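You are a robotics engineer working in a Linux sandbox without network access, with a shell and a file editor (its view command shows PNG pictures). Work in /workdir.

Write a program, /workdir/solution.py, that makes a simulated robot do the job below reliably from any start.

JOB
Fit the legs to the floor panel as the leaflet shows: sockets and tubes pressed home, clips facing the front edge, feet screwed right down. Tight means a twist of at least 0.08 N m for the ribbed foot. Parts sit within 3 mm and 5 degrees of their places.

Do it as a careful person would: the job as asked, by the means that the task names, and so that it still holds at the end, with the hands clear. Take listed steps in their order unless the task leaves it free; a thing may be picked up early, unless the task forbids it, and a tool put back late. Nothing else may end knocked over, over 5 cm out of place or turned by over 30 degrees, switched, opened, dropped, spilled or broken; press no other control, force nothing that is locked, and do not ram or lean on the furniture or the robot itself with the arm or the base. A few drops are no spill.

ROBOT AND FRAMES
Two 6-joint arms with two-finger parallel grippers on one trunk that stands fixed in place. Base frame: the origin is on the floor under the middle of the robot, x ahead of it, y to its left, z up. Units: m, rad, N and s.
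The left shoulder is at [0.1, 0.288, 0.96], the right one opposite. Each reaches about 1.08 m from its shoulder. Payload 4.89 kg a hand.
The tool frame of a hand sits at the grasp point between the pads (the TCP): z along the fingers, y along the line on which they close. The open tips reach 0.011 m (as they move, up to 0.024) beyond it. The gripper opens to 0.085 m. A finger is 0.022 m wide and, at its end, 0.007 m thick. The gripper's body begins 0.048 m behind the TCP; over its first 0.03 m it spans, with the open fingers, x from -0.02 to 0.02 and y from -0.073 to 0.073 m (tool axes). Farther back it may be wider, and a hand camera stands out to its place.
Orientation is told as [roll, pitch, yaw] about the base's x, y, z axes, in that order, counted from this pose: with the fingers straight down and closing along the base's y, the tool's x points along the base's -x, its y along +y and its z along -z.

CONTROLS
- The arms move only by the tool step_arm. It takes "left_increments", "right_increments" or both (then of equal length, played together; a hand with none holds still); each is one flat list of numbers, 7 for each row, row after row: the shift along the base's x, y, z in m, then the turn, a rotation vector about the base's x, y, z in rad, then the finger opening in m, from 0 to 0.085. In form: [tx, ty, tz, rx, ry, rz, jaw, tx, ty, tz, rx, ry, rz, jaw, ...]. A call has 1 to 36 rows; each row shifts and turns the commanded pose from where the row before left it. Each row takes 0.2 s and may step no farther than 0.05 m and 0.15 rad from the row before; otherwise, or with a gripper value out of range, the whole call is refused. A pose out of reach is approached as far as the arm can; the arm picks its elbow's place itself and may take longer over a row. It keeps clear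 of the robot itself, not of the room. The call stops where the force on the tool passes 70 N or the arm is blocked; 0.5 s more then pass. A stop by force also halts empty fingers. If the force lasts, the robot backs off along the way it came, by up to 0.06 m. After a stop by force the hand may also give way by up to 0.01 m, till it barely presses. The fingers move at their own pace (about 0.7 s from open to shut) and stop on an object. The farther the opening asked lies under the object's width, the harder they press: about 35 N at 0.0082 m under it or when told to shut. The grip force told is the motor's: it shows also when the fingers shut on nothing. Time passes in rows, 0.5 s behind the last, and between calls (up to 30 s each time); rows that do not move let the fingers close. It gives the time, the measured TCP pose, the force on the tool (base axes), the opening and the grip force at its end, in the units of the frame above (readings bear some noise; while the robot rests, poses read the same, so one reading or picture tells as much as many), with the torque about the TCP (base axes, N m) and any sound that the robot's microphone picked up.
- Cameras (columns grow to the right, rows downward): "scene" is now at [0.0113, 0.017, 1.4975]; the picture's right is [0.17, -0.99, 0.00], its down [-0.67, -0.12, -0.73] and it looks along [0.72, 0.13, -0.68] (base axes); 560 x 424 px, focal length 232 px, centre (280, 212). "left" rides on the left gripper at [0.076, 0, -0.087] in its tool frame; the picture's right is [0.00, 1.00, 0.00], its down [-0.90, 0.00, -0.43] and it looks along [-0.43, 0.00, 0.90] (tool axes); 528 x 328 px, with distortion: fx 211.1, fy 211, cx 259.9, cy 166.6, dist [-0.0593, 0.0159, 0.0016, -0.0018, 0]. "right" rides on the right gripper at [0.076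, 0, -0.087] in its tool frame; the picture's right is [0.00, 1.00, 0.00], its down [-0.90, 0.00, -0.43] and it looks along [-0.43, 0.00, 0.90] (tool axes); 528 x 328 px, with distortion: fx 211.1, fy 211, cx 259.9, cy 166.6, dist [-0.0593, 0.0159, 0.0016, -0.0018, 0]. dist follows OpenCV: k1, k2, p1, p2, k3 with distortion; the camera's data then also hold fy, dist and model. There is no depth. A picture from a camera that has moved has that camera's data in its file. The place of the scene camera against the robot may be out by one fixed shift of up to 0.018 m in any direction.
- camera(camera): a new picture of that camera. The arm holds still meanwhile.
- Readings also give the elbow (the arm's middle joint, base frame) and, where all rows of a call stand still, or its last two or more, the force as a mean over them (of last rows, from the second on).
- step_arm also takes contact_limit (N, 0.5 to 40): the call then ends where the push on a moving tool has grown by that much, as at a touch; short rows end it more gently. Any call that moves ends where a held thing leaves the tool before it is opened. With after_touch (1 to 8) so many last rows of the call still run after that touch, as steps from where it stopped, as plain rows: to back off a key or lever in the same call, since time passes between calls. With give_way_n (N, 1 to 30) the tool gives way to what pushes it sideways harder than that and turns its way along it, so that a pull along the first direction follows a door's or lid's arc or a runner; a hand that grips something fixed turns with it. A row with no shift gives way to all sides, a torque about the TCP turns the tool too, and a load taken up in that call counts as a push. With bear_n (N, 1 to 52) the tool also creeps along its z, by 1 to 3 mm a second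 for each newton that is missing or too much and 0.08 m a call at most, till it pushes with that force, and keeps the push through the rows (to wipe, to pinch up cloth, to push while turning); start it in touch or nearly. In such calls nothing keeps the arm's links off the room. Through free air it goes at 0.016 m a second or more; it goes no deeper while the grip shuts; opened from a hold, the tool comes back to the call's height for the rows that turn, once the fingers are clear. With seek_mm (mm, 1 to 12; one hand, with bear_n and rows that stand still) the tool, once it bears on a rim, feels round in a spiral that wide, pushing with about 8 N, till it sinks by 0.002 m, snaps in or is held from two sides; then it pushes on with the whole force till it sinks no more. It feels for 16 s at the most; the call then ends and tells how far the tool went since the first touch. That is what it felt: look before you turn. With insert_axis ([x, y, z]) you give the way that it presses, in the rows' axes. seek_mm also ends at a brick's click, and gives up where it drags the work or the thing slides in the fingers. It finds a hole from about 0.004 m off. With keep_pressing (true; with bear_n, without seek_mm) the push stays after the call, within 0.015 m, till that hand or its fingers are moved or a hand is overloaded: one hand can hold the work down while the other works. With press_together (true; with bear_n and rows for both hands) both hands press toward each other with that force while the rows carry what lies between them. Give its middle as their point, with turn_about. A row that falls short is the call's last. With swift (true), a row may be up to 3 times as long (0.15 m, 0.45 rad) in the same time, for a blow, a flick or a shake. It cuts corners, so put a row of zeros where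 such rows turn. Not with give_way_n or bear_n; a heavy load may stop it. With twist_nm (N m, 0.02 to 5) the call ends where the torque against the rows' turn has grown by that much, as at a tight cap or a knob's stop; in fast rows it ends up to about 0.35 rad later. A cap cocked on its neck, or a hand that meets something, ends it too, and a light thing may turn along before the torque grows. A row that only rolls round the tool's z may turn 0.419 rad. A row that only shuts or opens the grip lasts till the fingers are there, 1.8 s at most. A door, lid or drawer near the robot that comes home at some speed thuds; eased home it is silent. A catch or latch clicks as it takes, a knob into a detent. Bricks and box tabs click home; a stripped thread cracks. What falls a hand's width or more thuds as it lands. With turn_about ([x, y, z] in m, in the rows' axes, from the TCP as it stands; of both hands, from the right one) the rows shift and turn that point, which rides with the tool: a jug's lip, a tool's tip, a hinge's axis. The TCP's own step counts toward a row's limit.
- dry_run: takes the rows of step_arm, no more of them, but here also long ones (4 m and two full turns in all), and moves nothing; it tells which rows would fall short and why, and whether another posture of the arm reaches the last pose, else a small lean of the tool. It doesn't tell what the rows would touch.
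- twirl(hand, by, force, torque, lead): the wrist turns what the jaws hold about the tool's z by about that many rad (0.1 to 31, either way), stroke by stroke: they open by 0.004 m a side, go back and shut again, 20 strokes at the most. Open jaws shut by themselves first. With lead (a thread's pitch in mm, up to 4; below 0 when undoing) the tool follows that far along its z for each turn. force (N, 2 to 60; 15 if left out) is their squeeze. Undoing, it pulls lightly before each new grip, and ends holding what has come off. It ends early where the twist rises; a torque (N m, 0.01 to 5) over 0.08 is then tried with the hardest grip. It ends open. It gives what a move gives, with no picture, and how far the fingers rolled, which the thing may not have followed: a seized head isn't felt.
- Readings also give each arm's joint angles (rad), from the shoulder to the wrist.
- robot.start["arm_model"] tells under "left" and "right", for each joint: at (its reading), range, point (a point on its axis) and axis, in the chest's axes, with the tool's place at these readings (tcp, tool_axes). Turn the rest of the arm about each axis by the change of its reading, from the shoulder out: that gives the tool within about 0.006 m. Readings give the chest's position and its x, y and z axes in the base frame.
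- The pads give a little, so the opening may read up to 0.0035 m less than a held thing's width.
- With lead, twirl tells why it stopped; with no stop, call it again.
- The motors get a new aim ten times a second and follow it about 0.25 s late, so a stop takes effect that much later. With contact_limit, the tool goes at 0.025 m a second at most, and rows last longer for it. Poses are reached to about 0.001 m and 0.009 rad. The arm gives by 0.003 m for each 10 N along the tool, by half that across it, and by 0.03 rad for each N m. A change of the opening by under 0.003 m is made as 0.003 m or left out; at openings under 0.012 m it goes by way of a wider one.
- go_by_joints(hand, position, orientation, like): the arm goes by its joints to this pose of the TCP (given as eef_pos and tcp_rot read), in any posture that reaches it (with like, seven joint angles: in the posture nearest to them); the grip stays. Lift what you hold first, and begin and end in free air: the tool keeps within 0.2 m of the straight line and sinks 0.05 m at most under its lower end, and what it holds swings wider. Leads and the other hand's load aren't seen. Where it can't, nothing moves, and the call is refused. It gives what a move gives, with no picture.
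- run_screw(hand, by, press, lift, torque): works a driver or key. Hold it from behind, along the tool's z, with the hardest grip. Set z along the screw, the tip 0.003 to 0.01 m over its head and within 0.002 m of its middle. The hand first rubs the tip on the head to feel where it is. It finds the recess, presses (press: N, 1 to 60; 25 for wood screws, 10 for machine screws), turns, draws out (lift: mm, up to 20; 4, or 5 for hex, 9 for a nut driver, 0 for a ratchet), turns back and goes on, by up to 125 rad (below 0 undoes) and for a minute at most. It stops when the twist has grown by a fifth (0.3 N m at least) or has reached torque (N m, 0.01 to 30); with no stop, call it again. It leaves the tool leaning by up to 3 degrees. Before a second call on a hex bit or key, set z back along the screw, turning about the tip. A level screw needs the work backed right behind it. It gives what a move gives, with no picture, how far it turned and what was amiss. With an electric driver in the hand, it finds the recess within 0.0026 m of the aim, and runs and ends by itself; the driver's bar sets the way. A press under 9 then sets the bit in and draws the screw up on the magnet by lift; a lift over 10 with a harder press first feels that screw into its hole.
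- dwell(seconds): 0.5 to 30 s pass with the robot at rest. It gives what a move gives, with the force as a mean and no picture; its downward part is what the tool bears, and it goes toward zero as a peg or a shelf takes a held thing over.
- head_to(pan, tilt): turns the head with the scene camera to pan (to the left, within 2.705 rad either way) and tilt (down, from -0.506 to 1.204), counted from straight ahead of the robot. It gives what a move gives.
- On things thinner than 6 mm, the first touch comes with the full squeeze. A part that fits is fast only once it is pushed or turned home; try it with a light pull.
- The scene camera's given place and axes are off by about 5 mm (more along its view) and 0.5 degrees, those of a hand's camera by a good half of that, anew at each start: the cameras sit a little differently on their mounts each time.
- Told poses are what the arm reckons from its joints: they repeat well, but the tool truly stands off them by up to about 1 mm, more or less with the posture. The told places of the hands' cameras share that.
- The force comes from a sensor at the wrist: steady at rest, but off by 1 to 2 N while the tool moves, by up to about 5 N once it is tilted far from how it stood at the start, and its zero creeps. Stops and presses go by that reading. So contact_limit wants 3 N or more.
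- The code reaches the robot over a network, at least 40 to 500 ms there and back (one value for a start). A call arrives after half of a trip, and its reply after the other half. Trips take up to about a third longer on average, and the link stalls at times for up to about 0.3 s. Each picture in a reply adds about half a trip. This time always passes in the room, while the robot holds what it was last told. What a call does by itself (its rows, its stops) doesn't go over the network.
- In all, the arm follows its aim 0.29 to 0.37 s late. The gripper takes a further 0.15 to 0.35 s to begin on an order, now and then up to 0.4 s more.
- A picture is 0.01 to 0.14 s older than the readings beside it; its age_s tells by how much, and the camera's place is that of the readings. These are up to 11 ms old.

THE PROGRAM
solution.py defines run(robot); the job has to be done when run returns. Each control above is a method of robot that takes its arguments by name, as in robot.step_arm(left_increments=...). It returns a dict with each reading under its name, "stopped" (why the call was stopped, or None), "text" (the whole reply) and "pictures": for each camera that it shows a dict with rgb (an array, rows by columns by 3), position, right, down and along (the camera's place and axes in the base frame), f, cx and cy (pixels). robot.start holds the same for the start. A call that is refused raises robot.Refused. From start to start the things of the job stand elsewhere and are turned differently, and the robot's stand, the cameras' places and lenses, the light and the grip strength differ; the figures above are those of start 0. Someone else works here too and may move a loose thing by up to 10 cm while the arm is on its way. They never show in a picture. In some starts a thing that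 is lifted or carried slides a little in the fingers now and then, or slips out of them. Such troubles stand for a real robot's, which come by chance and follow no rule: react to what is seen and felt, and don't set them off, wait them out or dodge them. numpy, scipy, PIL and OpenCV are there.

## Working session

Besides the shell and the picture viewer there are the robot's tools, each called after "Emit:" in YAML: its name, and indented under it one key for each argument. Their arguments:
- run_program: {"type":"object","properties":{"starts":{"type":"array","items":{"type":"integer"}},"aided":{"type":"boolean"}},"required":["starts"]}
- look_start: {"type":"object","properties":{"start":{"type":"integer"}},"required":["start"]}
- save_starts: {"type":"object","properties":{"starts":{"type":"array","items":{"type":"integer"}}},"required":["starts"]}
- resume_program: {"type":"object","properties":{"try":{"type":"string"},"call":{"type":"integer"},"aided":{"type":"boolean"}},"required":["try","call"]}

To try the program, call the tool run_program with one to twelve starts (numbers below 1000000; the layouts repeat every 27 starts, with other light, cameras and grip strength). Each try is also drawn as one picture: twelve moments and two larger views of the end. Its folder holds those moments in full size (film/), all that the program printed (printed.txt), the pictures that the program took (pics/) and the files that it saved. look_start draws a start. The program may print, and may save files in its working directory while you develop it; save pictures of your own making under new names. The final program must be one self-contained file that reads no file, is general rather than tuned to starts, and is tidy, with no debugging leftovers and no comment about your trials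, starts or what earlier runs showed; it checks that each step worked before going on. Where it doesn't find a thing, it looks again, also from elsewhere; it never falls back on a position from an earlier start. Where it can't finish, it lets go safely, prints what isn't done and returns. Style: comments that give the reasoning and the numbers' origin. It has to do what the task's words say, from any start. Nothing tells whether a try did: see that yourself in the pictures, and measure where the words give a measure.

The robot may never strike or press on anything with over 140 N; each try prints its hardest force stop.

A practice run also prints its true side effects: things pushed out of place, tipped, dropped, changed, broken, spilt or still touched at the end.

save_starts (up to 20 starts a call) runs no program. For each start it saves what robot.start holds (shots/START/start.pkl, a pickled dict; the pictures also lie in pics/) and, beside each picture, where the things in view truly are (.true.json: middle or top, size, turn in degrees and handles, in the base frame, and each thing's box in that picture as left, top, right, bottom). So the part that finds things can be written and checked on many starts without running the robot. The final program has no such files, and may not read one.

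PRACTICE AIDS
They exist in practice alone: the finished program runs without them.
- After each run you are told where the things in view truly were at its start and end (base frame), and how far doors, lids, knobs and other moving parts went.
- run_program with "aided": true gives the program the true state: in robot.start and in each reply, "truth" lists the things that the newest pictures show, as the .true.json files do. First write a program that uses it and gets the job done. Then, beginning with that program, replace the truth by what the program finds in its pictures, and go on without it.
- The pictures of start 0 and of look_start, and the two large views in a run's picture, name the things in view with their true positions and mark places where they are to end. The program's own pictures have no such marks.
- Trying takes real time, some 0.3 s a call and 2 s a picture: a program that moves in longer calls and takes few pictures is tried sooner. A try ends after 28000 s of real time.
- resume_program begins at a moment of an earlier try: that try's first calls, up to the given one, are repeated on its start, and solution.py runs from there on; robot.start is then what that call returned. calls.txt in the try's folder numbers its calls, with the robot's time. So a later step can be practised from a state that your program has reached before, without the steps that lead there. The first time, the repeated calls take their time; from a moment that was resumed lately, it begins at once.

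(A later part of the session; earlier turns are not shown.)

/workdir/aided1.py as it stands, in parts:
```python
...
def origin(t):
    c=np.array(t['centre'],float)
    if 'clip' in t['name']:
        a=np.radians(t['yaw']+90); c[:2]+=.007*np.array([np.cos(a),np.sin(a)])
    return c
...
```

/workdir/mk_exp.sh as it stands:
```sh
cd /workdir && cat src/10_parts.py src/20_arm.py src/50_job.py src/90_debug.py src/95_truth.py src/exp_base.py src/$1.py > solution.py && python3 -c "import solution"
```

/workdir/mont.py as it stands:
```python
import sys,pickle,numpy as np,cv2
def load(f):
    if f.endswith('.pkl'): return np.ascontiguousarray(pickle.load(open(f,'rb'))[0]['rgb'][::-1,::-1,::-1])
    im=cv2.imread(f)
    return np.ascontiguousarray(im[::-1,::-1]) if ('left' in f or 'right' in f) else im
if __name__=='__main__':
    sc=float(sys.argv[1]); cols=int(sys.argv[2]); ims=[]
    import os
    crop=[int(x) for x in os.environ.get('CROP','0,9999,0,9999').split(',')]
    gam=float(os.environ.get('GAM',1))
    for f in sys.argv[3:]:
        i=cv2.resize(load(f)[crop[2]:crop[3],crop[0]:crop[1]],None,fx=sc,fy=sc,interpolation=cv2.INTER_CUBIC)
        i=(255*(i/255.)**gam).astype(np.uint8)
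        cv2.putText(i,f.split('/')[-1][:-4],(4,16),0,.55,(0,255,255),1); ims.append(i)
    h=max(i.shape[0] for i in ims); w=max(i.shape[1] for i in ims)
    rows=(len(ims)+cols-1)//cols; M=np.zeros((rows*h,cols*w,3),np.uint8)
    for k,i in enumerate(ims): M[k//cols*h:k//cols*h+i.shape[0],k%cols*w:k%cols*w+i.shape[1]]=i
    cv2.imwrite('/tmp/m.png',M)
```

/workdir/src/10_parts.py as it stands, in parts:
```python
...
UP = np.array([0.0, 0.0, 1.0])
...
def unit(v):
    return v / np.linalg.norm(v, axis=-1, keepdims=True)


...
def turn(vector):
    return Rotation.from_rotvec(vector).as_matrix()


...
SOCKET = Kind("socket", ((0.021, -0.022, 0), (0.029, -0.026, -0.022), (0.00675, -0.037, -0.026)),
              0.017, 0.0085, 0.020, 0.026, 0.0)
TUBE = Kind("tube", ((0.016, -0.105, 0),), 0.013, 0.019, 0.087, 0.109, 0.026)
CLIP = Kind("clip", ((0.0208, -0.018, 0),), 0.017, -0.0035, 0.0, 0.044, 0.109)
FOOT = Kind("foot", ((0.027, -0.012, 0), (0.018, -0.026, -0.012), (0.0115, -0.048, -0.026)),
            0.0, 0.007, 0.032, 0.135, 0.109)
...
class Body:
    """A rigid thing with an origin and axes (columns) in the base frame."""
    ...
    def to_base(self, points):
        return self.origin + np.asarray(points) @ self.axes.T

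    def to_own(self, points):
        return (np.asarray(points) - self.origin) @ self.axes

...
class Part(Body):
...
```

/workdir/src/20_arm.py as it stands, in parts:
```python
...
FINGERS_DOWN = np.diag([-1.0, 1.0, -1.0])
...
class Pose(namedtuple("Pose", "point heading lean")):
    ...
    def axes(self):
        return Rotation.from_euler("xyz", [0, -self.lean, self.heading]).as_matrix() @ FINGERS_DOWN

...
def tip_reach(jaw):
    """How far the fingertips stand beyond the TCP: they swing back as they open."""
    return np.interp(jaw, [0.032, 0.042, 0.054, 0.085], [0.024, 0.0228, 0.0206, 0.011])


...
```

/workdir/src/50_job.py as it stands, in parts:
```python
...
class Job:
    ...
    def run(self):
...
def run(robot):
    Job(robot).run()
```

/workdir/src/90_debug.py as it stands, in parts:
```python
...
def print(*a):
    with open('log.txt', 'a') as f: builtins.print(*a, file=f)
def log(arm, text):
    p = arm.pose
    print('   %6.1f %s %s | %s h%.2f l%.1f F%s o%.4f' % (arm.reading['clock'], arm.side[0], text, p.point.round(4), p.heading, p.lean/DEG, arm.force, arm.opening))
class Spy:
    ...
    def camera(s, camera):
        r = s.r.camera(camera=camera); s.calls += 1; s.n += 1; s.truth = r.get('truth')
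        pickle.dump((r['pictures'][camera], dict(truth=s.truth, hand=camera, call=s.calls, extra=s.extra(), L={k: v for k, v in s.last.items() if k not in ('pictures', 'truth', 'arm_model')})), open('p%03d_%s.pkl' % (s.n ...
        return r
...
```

```bash
cd /workdir; ls runs/035_start10 | head -100; python3 mont.py 1 3 runs/035_start10/p00[2-9]*.pkl runs/035_start10/p010*.pkl
```

```text
calls.txt
film
film.png
log.txt
p001_scene.pkl
p002_survey.pkl
p003_survey.pkl
p004_cal.pkl
p005_cal.pkl
p006_cal.pkl
p007_cal.pkl
p008_cal.pkl
p009_cal.pkl
p010_survey.pkl
p011_survey.pkl
p012_cal.pkl
p013_cal.pkl
p014_cal.pkl
p015_cal.pkl
p016_cal.pkl
p017_cal.pkl
p018_socket_near.pkl
p019_socket_held.pkl
p020_socket_mouth.pkl
p021_done.pkl
p022_socket_near.pkl
p023_socket_held.pkl
p024_socket_mouth.pkl
p025_done.pkl
p026_socket_near.pkl
p027_socket_held.pkl
p028_socket_mouth.pkl
p029_done.pkl
p030_socket_near.pkl
p031_socket_held.pkl
p032_socket_mouth.pkl
p033_done.pkl
p034_tube_near.pkl
p035_tube_held.pkl
p036_tube_mouth.pkl
p037_done.pkl
p038_tube_near.pkl
p039_tube_held.pkl
p040_tube_mouth.pkl
p041_done.pkl
p042_tube_near.pkl
p043_tube_held.pkl
p044_tube_mouth.pkl
p045_done.pkl
p046_tube_near.pkl
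p047_tube_held.pkl
p048_tube_mouth.pkl
p049_done.pkl
p050_clip_near.pkl
p051_clip_held.pkl
p052_clip_mouth.pkl
p053_done.pkl
p054_clip_near.pkl
p055_clip_held.pkl
p056_clip_mouth.pkl
p057_done.pkl
p058_foot_near.pkl
p059_foot_held.pkl
p060_foot_mouth.pkl
p061_foot_top.pkl
p062_foot_low.pkl
p063_foot_low.pkl
p064_foot_low.pkl
p065_done.pkl
p066_foot_near.pkl
p067_foot_held.pkl
p068_foot_mouth.pkl
p069_foot_top.pkl
p070_foot_low.pkl
p071_done.pkl
p072_foot_near.pkl
p073_foot_held.pkl
p074_foot_mouth.pkl
p075_foot_top.pkl
p076_foot_low.pkl
p077_done.pkl
p078_foot_near.pkl
p079_foot_held.pkl
p080_foot_mouth.pkl
p081_foot_top.pkl
p082_foot_low.pkl
p083_done.pkl
p084_final.pkl
p085_final.pkl
p086_final.pkl
p087_final.pkl
pics
printed.txt
solution.py
```

View /tmp/m.png

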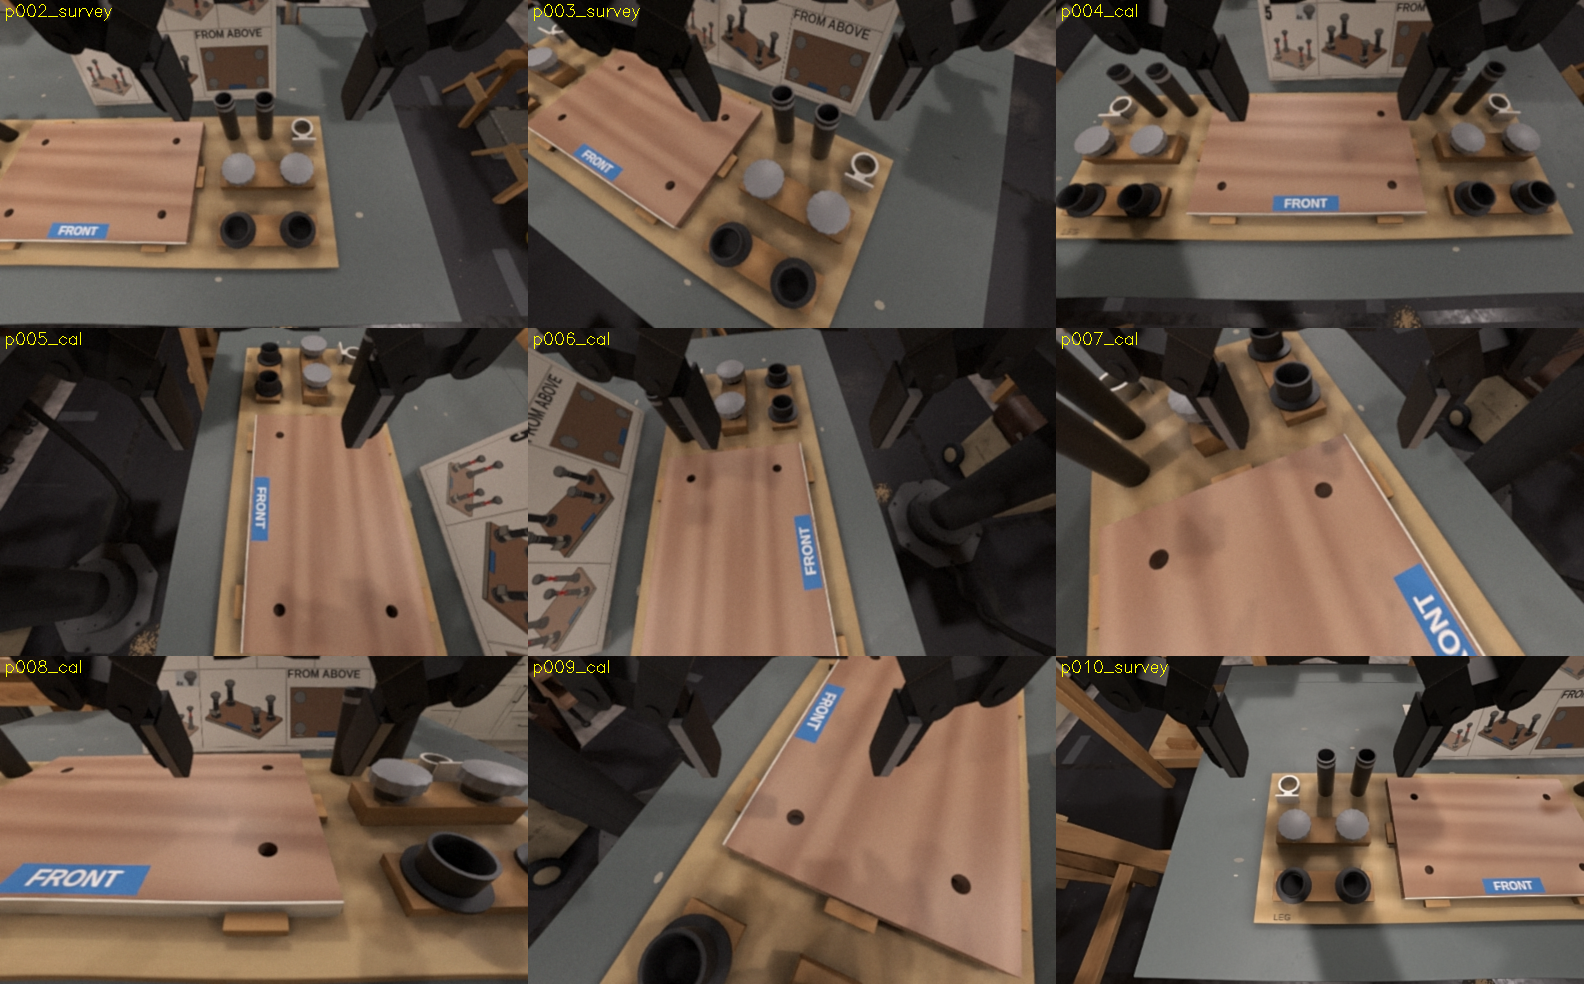

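```bash
cd /workdir; R=runs/035_start10; GAM=.75 python3 mont.py 1 3 $R/p022* $R/p023* $R/p024* $R/p038* $R/p039* $R/p040* $R/p050* $R/p051* $R/p052* $R/p072* $R/p073* $R/p074*
```

```text
(no output)
```

View /tmp/m.png

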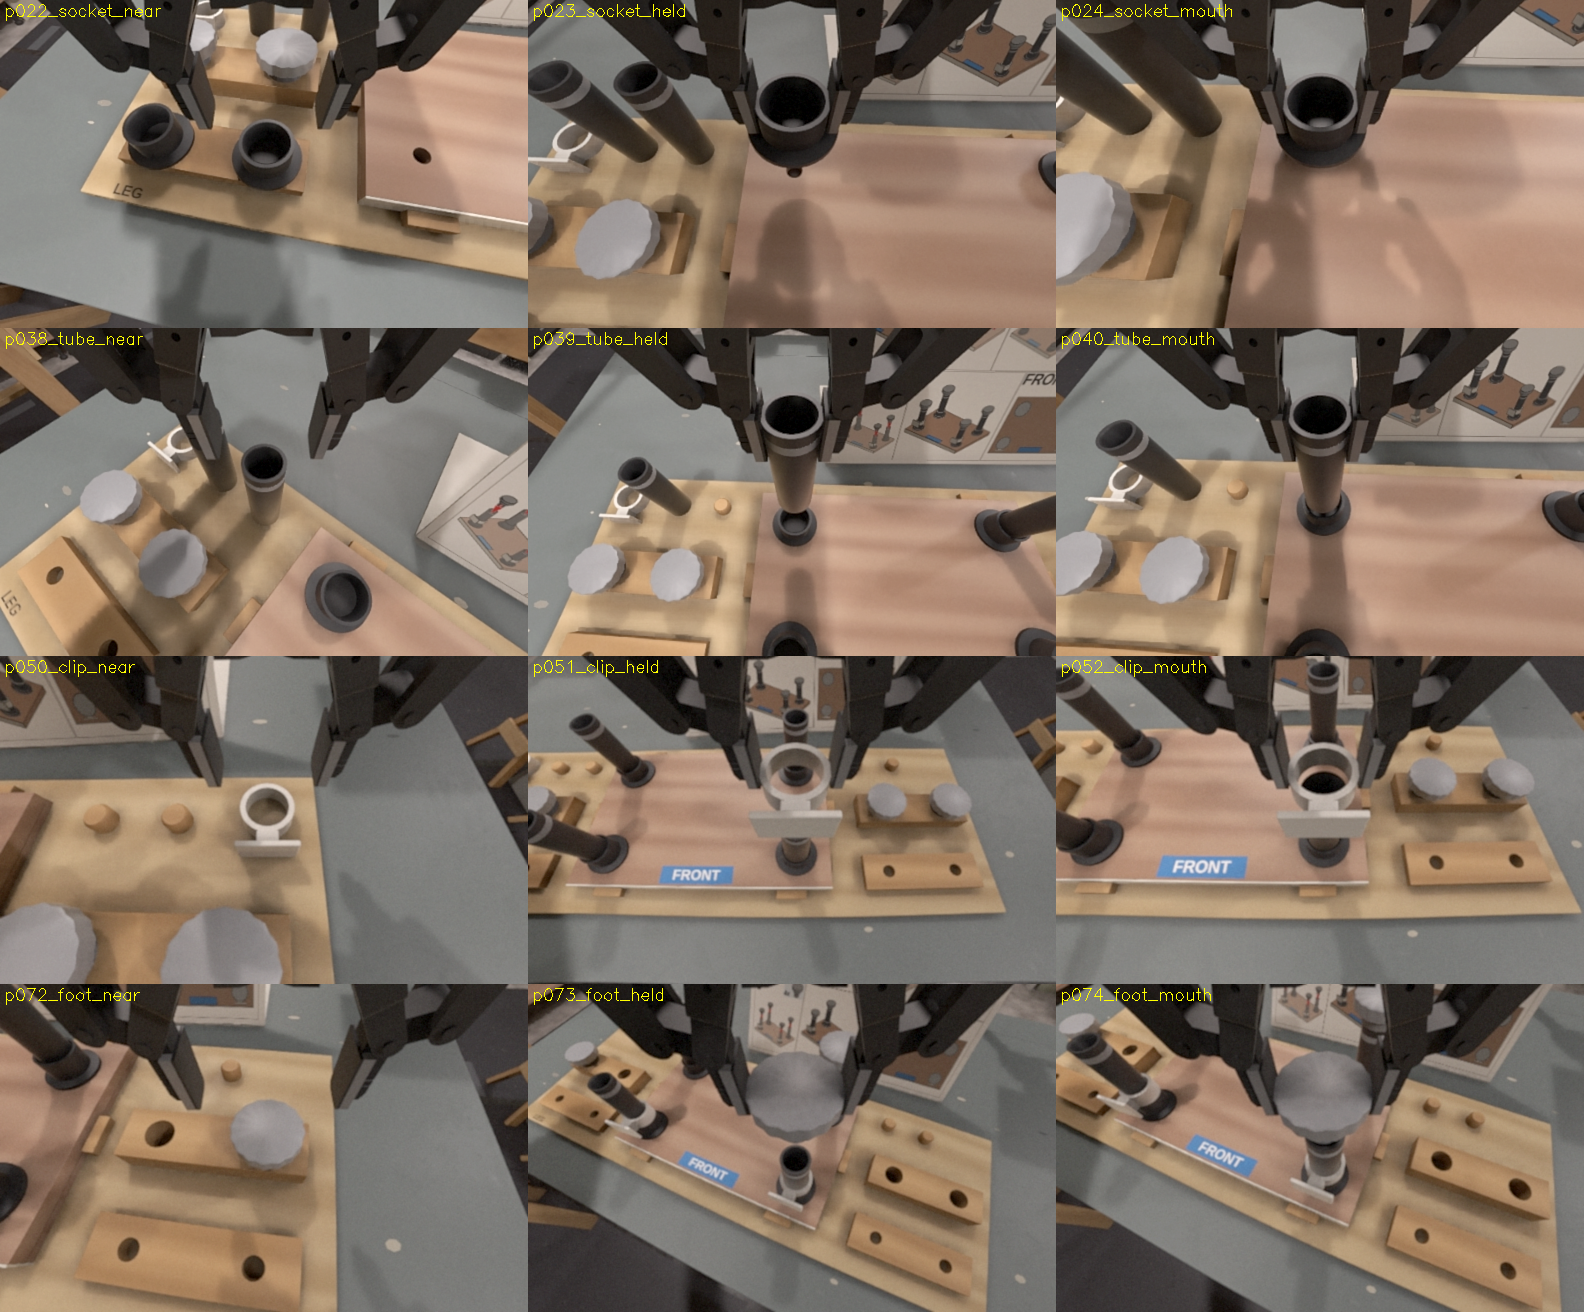

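```bash
cd /workdir; python3 -c "
import pickle
p,m=pickle.load(open('runs/035_start10/p023_socket_held.pkl','rb'))
print({k:v for k,v in p.items() if k!='rgb'})
for t in m['truth']: print(t)
print(m['extra']); print({k:v for k,v in m['L'].items() if k!='text'})
"; cat body.py | head -40; ls runs | tail -30
```

```text
{'position': array([0.8139, 0.3035, 0.9557]), 'right': array([-0.0363,  0.9993, -0.0018]), 'down': array([0.8995, 0.0334, 0.4354]), 'along': array([ 0.4353,  0.0142, -0.9002]), 'f': 211.1, 'cx': 259.9, 'cy': 166.6, 'fy': 211.0, 'dist': array([-0.0593,  0.0159,  0.0016, -0.0018,  0.    ]), 'model': 'radial', 'age_s': 0.033}
{'name': 'plinth clip', 'centre': [0.913, 0.548, 0.766], 'size': [0.044, 0.056, 0.028], 'yaw': -90.0, 'tilt': 0, 'foot_top_z': [0.752, 0.78]}
{'name': 'plinth clip', 'centre': [0.913, -0.208, 0.766], 'size': [0.044, 0.056, 0.028], 'yaw': -90.0, 'tilt': 0, 'foot_top_z': [0.752, 0.78]}
{'name': 'leg socket', 'centre': [0.89, 0.306, 0.848], 'size': [0.058, 0.058, 0.037], 'yaw': -100.0, 'tilt': 0, 'foot_top_z': [0.829, 0.867]}
{'name': 'leg tube', 'centre': [0.915, 0.41, 0.804], 'size': [0.032, 0.032, 0.105], 'yaw': -90.0, 'tilt': 0, 'foot_top_z': [0.752, 0.857]}
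{'name': 'ribbed foot', 'centre': [0.82, 0.432, 0.778], 'size': [0.054, 0.054, 0.048], 'yaw': -90.0, 'tilt': 0, 'foot_top_z': [0.754, 0.802]}
{'name': 'leg socket', 'centre': [0.727, 0.527, 0.771], 'size': [0.058, 0.058, 0.037], 'yaw': -90.0, 'tilt': 0, 'foot_top_z': [0.753, 0.79]}
{'name': 'leg tube', 'centre': [0.915, 0.475, 0.804], 'size': [0.032, 0.032, 0.105], 'yaw': -90.0, 'tilt': 0, 'foot_top_z': [0.752, 0.857]}
{'name': 'ribbed foot', 'centre': [0.82, 0.527, 0.778], 'size': [0.054, 0.054, 0.048], 'yaw': -90.0, 'tilt': 0, 'foot_top_z': [0.754, 0.802]}
{'name': 'leg socket', 'centre': [0.89, 0.036, 0.778], 'size': [0.058, 0.058, 0.037], 'yaw': -78.0, 'tilt': 0, 'foot_top_z': [0.759, 0.796]}
{'name': 'leg tube', 'centre': [0.915, -0.07, 0.804], 'size': [0.032, 0.032, 0.105], 'yaw': -90.0, 'tilt': 0, 'foot_top_z': [0.752, 0.857]}
{'name': 'ribbed foot', 'centre': [0.82, -0.092, 0.778], 'size': [0.054, 0.054, 0.048], 'yaw': -90.0, 'tilt': 0, 'foot_top_z': [0.754, 0.802]}
{'name': 'leg socket', 'centre': [0.727, -0.187, 0.771], 'size': [0.058, 0.058, 0.037], 'yaw': -90.0, 'tilt': 0, 'foot_top_z': [0.753, 0.79]}
{'name': 'leg tube', 'centre': [0.915, -0.135, 0.804], 'size': [0.032, 0.032, 0.105], 'yaw': -90.0, 'tilt': 0, 'foot_top_z': [0.752, 0.857]}
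{'name': 'ribbed foot', 'centre': [0.82, -0.187, 0.778], 'size': [0.054, 0.054, 0.048], 'yaw': -90.0, 'tilt': 0, 'foot_top_z': [0.754, 0.802]}
{'name': 'unit floor panel', 'centre': [0.82, 0.171, 0.761], 'size': [0.364, 0.23, 0.018], 'yaw': -90.0, 'tilt': 0, 'foot_top_z': [0.752, 0.77]}
{'name': 'leg kit board', 'centre': [0.815, 0.17, 0.758], 'size': [0.84, 0.29, 0.036], 'yaw': -90.0, 'tilt': 0, 'foot_top_z': [0.74, 0.776]}
{'left': ('socket', array([ 0.00025082, -0.00075691,  0.00310228]), array([[-9.81624554e-01, -1.90822524e-01,  0.00000000e+00],
       [-1.90821666e-01,  9.81620136e-01, -2.99999550e-03],
       [ 5.72466715e-04, -2.94486924e-03, -9.99995500e-01]]))}
{'stopped': None, 'clock': 117.7, 'left_eef_pos': [0.8898, 0.3057, 0.8694], 'left_tcp_rot': [-0.002, -0.006, 0.037], 'left_force': [-0.6, 0.1, -0.8], 'left_moment': [-0.04, -0.07, 0.03], 'left_opening': 0.04, 'left_grasp_force': 34.4, 'left_joint angles': [-0.024, 0.949, 0.0, 0.869, 1.824, 1.569, 0.012], 'left_elbow': [0.406, 0.4211, 1.207], 'right_eef_pos': [0.5196, -0.5391, 1.052], 'right_tcp_rot': [0.005, -0.007, -0.002], 'right_force': [0.6, -0.1, 0.7], 'right_moment': [0.02, 0.08, 0.0], 'right_opening': 0.0853, 'right_grasp_force': 0.1, 'right_joint angles': [-0.543, -0.065, 0.0, 1.868, 1.806, 1.564, -0.541], 'right_elbow': [0.0398, -0.3998, 1.3839], "left joints allow a turn about the tool's z of": [2.967, -2.967], 'chest position': [0.0001, 0.0, 0.9599], 'chest axes': [[1.0, -0.0001, 0.0], [0.0001, 1.0, 0.0], [0.0, 0.0, 1.0]], 'head pan, tilt': [0.065, 0.674]}
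def run(robot):
    print([(t['centre'],t['yaw']) for t in robot.start['truth'] if 'clip' in t['name']])
    for i in range(4):
        r=robot.camera(camera='right'); print(r['taken'],[(t['centre'],t['yaw']) for t in r['truth'] if 'clip' in t['name']]); robot.dwell(seconds=4)
016_start1
017_start2
018_start2
019_start2
020_start2
021_start2
022_start2
023_start2
024_start2
025_start3
025_start4
025_start5
025_start9
026_start9
027_start9
028_start9
029_start9
030_start9
031_start9
032_start9
033_start3
034_start5
035_start10
035_start11
035_start12
035_start13
035_start14
035_start15
035_start16
035_start7
```

```bash
cd /workdir; GAM=1 python3 mont.py 1 3 runs/035_start{7,11,12,13,14,15,16}/p002* runs/025_start{3,4,5,9}/p002*
```

```text
(no output)
```

View /tmp/m.png

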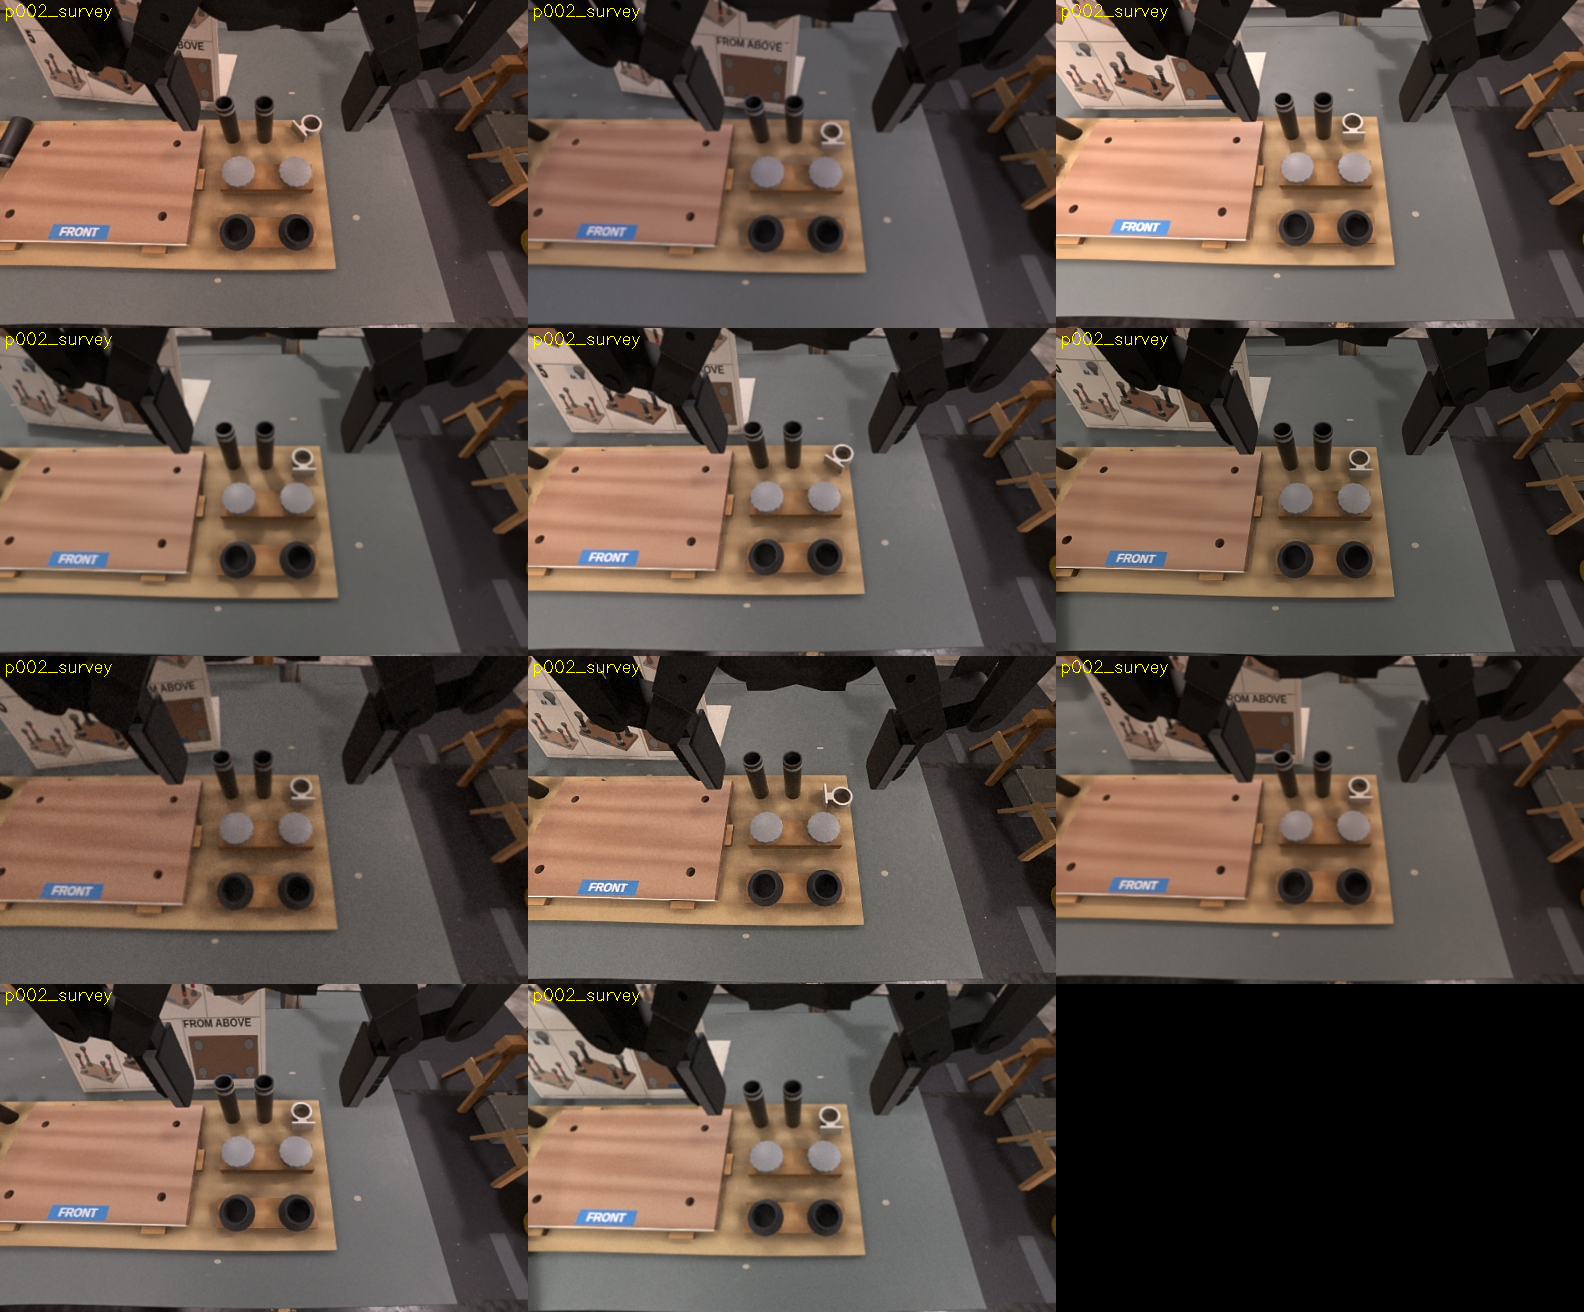

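```bash
cd /workdir; cat > src/30_vision.py <<'EOF'


# ---------------------------------------------------------------- the hand cameras

class View:
    """One picture of a hand camera, with the place it was taken from."""

    def __init__(self, picture, tool, opening, mount):
        self.told = Body(picture["position"], np.array([picture[k] for k in ("right", "down", "along")]).T)
        self.lens = np.array([[picture["f"], 0, picture["cx"]], [0, picture["fy"], picture["cy"]], [0, 0, 1]])
        self.dist = np.array(picture["dist"], float)
        self.tool = tool
        self.mount_as(mount)
        # Logarithms make an edge count the same in light and in shade.
        self.rgb = cv2.GaussianBlur(picture["rgb"].astype(np.float32), (0, 0), 0.7)
        self.log = np.log(self.rgb + 8)
        self.hand = self.cover([tool.to_base(piece) for piece in hand_pieces(opening)], grow=2)

    def mount_as(self, mount):
        """Take the camera to sit off its told place by this shift and turn, in its own axes."""
        self.camera = Body(self.told.to_base(mount[:3]), self.told.axes @ turn(mount[3:]))

    def project(self, points):
        own = self.camera.to_own(points)
        depth = np.maximum(own[..., 2], 0.01)
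        x, y = (np.clip(own[..., i] / depth, -2, 2) for i in (0, 1))
        k1, k2, p1, p2, k3 = self.dist
        rr = x * x + y * y
        gain = 1 + rr * (k1 + rr * (k2 + rr * k3))
        bent = (x * gain + 2 * p1 * x * y + p2 * (rr + 2 * x * x), y * gain + p1 * (rr + 2 * y * y) + 2 * p2 * x * y)
        return np.stack(bent, axis=-1) * np.diag(self.lens)[:2] + self.lens[:2, 2]

    def rays(self, pixels):
        flat = cv2.undistortPoints(np.array(pixels, float).reshape(-1, 1, 2), self.lens, self.dist)[:, 0]
        return unit(np.column_stack([flat, np.ones(len(flat))])) @ self.camera.axes.T

    def on_level(self, pixels, z):
        rays = self.rays(pixels)
        return self.camera.origin + rays * ((z - self.camera.origin[2]) / rays[:, 2:])

    def pixel_size(self, point):
        return self.camera.to_own(point)[..., 2] / self.lens[0, 0]

    def cover(self, pieces, grow=0):
        """The pixels that these convex pieces cover."""
        mask = np.zeros(self.rgb.shape[:2], np.uint8)
        for corners in pieces:
            cv2.fillConvexPoly(mask, cv2.convexHull(np.int32(16 * self.project(corners))), 1, shift=4)
        return cv2.dilate(mask, np.ones((2 * grow + 1,) * 2, np.uint8))

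    def free(self, pixels, hidden=None):
        """Which of the pixels lie in the picture and not in the hidden part of it."""
        return sample(self.hand if hidden is None else hidden, pixels, beyond=1) == 0


def sample(image, pixels, beyond=0):
    """The image's values at these pixels."""
    flat = np.float32(pixels).reshape(-1, 2)
    # OpenCV takes maps of under 32768 rows, so the list is folded.
    folded = np.resize(flat, (len(flat) // 256 + 1, 256, 2))
    values = cv2.remap(image, folded, None, cv2.INTER_LINEAR if image.dtype == np.float32 else cv2.INTER_NEAREST,
                       borderMode=cv2.BORDER_CONSTANT, borderValue=(beyond,) * 3)
    return values.reshape(-1, *image.shape[2:])[:len(flat)].reshape(*np.shape(pixels)[:-1], *image.shape[2:])


def box_corners(box):
    return np.array([[x, y, z] for x in box[:, 0] for y in box[:, 1] for z in box[:, 2]])


def hand_pieces(opening):
    """The hand as its own camera sees it: a pad and a linkage on each side, and the palm."""
    half, tip = opening / 2, tip_reach(opening)
    pieces = [box_corners(np.array([[-0.02, -0.04, -0.06], [0.02, 0.04, -0.047]]))]
    for side in (-1, 1):
        pad = box_corners(np.array([[-0.011, half, tip - 0.04], [0.011, half + 0.008, tip]]))
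        knuckle = box_corners(np.array([[-0.014, half, tip - 0.05], [0.014, half + 0.022, tip - 0.037]]))
        root = box_corners(np.array([[-0.02, 0.008, -0.07], [0.02, half + 0.036, tip - 0.058]]))
        pieces += [np.concatenate([pad, knuckle]) * [1, side, 1], np.concatenate([knuckle, root]) * [1, side, 1]]
    return pieces
EOF
cat > vt.py <<'EOF'
# offline vision test helpers
import pickle, glob, re, numpy as np, cv2, os, sys
src = ''.join(open('/workdir/src/'+f).read() for f in ('10_parts.py','20_arm.py','30_vision.py'))
exec(compile(src,'allsrc','exec'), globals())
open('/tmp/allsrc.py','w').write(src)
NAMES = {'leg socket': SOCKET, 'leg tube': TUBE, 'plinth clip': CLIP, 'ribbed foot': FOOT}
def from_truth(t):
    kind = NAMES[t['name']]; c = np.array(t['centre'], float); h = np.radians(t['yaw']) - np.pi/2
    R = turn(UP*h) if kind is CLIP else np.eye(3)
    if t['tilt'] > 8: R = turn(np.array([0, np.radians(t['tilt']), 0]))
    if kind is CLIP: o = c - R @ [.007, 0, -.004]
    else: o = c + R @ [0, 0, -kind.steps[-1][1]/2]
    if t['tilt'] <= 8 and kind is not CLIP: o[2] = t['foot_top_z'][1]
    p = Part(kind, o, R); p.t = t; return p
def load(f, mounts=None):
    p, m = pickle.load(open(f,'rb')); s = m['hand']; L = m['L']
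    tool = Body(L[s+'_eef_pos'], Rotation.from_euler('xyz', L[s+'_tcp_rot']).as_matrix() @ FINGERS_DOWN)
    v = View(p, tool, L[s+'_opening'], np.zeros(6) if mounts is None else mounts[s]); v.side = s; v.m = m; v.f = f; v.raw = p['rgb']
    v.T = [from_truth(t) for t in (m.get('truth') or []) if t['name'] in NAMES]
    v.P = [t for t in (m.get('truth') or []) if 'panel' in t['name']]
    return v
RUNS = sorted(glob.glob('/workdir/runs/035_*')) + sorted(glob.glob('/workdir/runs/025_*'))
def files(run, *tags): return [f for f in sorted(glob.glob(run+'/p*.pkl')) if any(re.search(t, os.path.basename(f)) for t in tags)]
def y0_of(run): return .22 if int(run.split('start')[1]) % 27 in (9,15,17,19,26) else .17
def canvas(v, sc=1, gam=.75):
    return cv2.resize((255*(v.raw[...,::-1]/255.)**gam).astype(np.uint8), None, fx=sc, fy=sc, interpolation=cv2.INTER_CUBIC)
def dots(im, px, sc, col, r=1):
    for u in np.reshape(px,(-1,2)): cv2.circle(im, tuple(np.int32(((u+.5)*sc-.5)*16)), int(r*16), col, -1, cv2.LINE_AA, 4)
def edge(im, mask, sc, col):
    m = cv2.resize(mask, None, fx=sc, fy=sc, interpolation=cv2.INTER_NEAREST); im[(m>0)&(cv2.erode(m,np.ones((3,3),np.uint8))==0)] = col
def show(ims, cols, names=None, flip=True):
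    ims = [np.ascontiguousarray(i[::-1,::-1]) if flip else i.copy() for i in ims]
    for i, n in zip(ims, names or []): cv2.putText(i, n, (4,14), 0, .45, (0,255,255), 1)
    h=max(i.shape[0] for i in ims); w=max(i.shape[1] for i in ims); rows=(len(ims)+cols-1)//cols; M=np.zeros((rows*h,cols*w,3),np.uint8)
    for k,i in enumerate(ims): M[k//cols*h:k//cols*h+i.shape[0],k%cols*w:k%cols*w+i.shape[1]]=i
    cv2.imwrite('/tmp/m.png',M)
def nm(f): return f.split('start')[1].replace('.pkl','')
EOF
cat > /tmp/t1.py <<'EOF'
from vt import *
R='/workdir/runs/035_start12'; ims=[]
for f in files(R,'p002','p022','p023','p039','p051','p050'):
    v=load(f); im=canvas(v,1.5,.55); edge(im,v.hand,1.5,(0,255,0)); ims.append(im)
show(ims,2)
EOF
PYTHONPATH=. python3 /tmp/t1.py
```

```text
Traceback (most recent call last):
  File "/tmp/t1.py", line 1, in <module>
    from vt import *
  File "/workdir/vt.py", line 2, in <module>
    import pickle, glob, re, numpy as np, cv2, os, sys
ModuleNotFoundError: No module named 'cv2'
```

View /tmp/m.png

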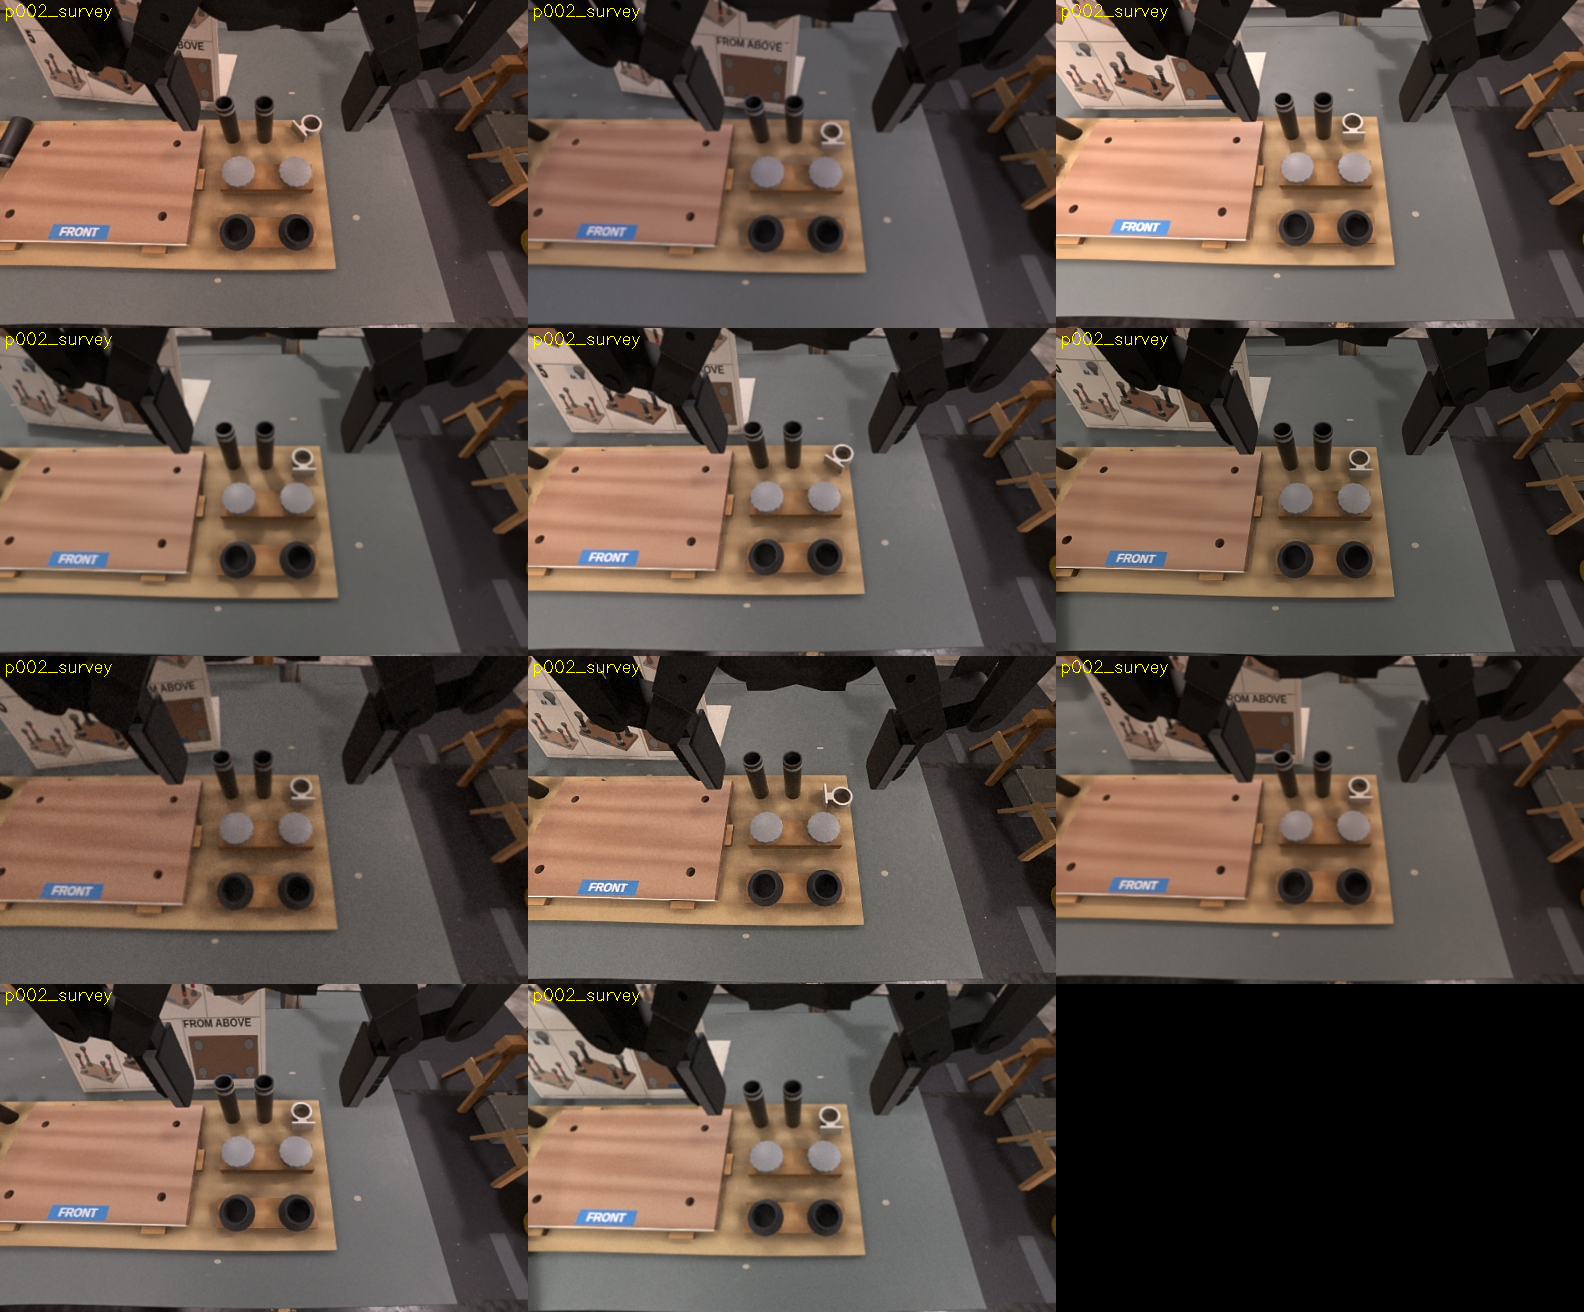

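```bash
cd /workdir; echo $PYTHONPATH; cat > py <<'EOF'
#!/bin/sh
PYTHONPATH=/workdir:$PYTHONPATH exec python3 "$@"
EOF
chmod +x py; sed -i 's/None, fx=sc, fy=sc, interpolation=cv2.INTER_NEAREST/None, fx=sc, fy=sc, interpolation=cv2.INTER_NEAREST/' vt.py; ./py /tmp/t1.py
```

```text
(no output)
```

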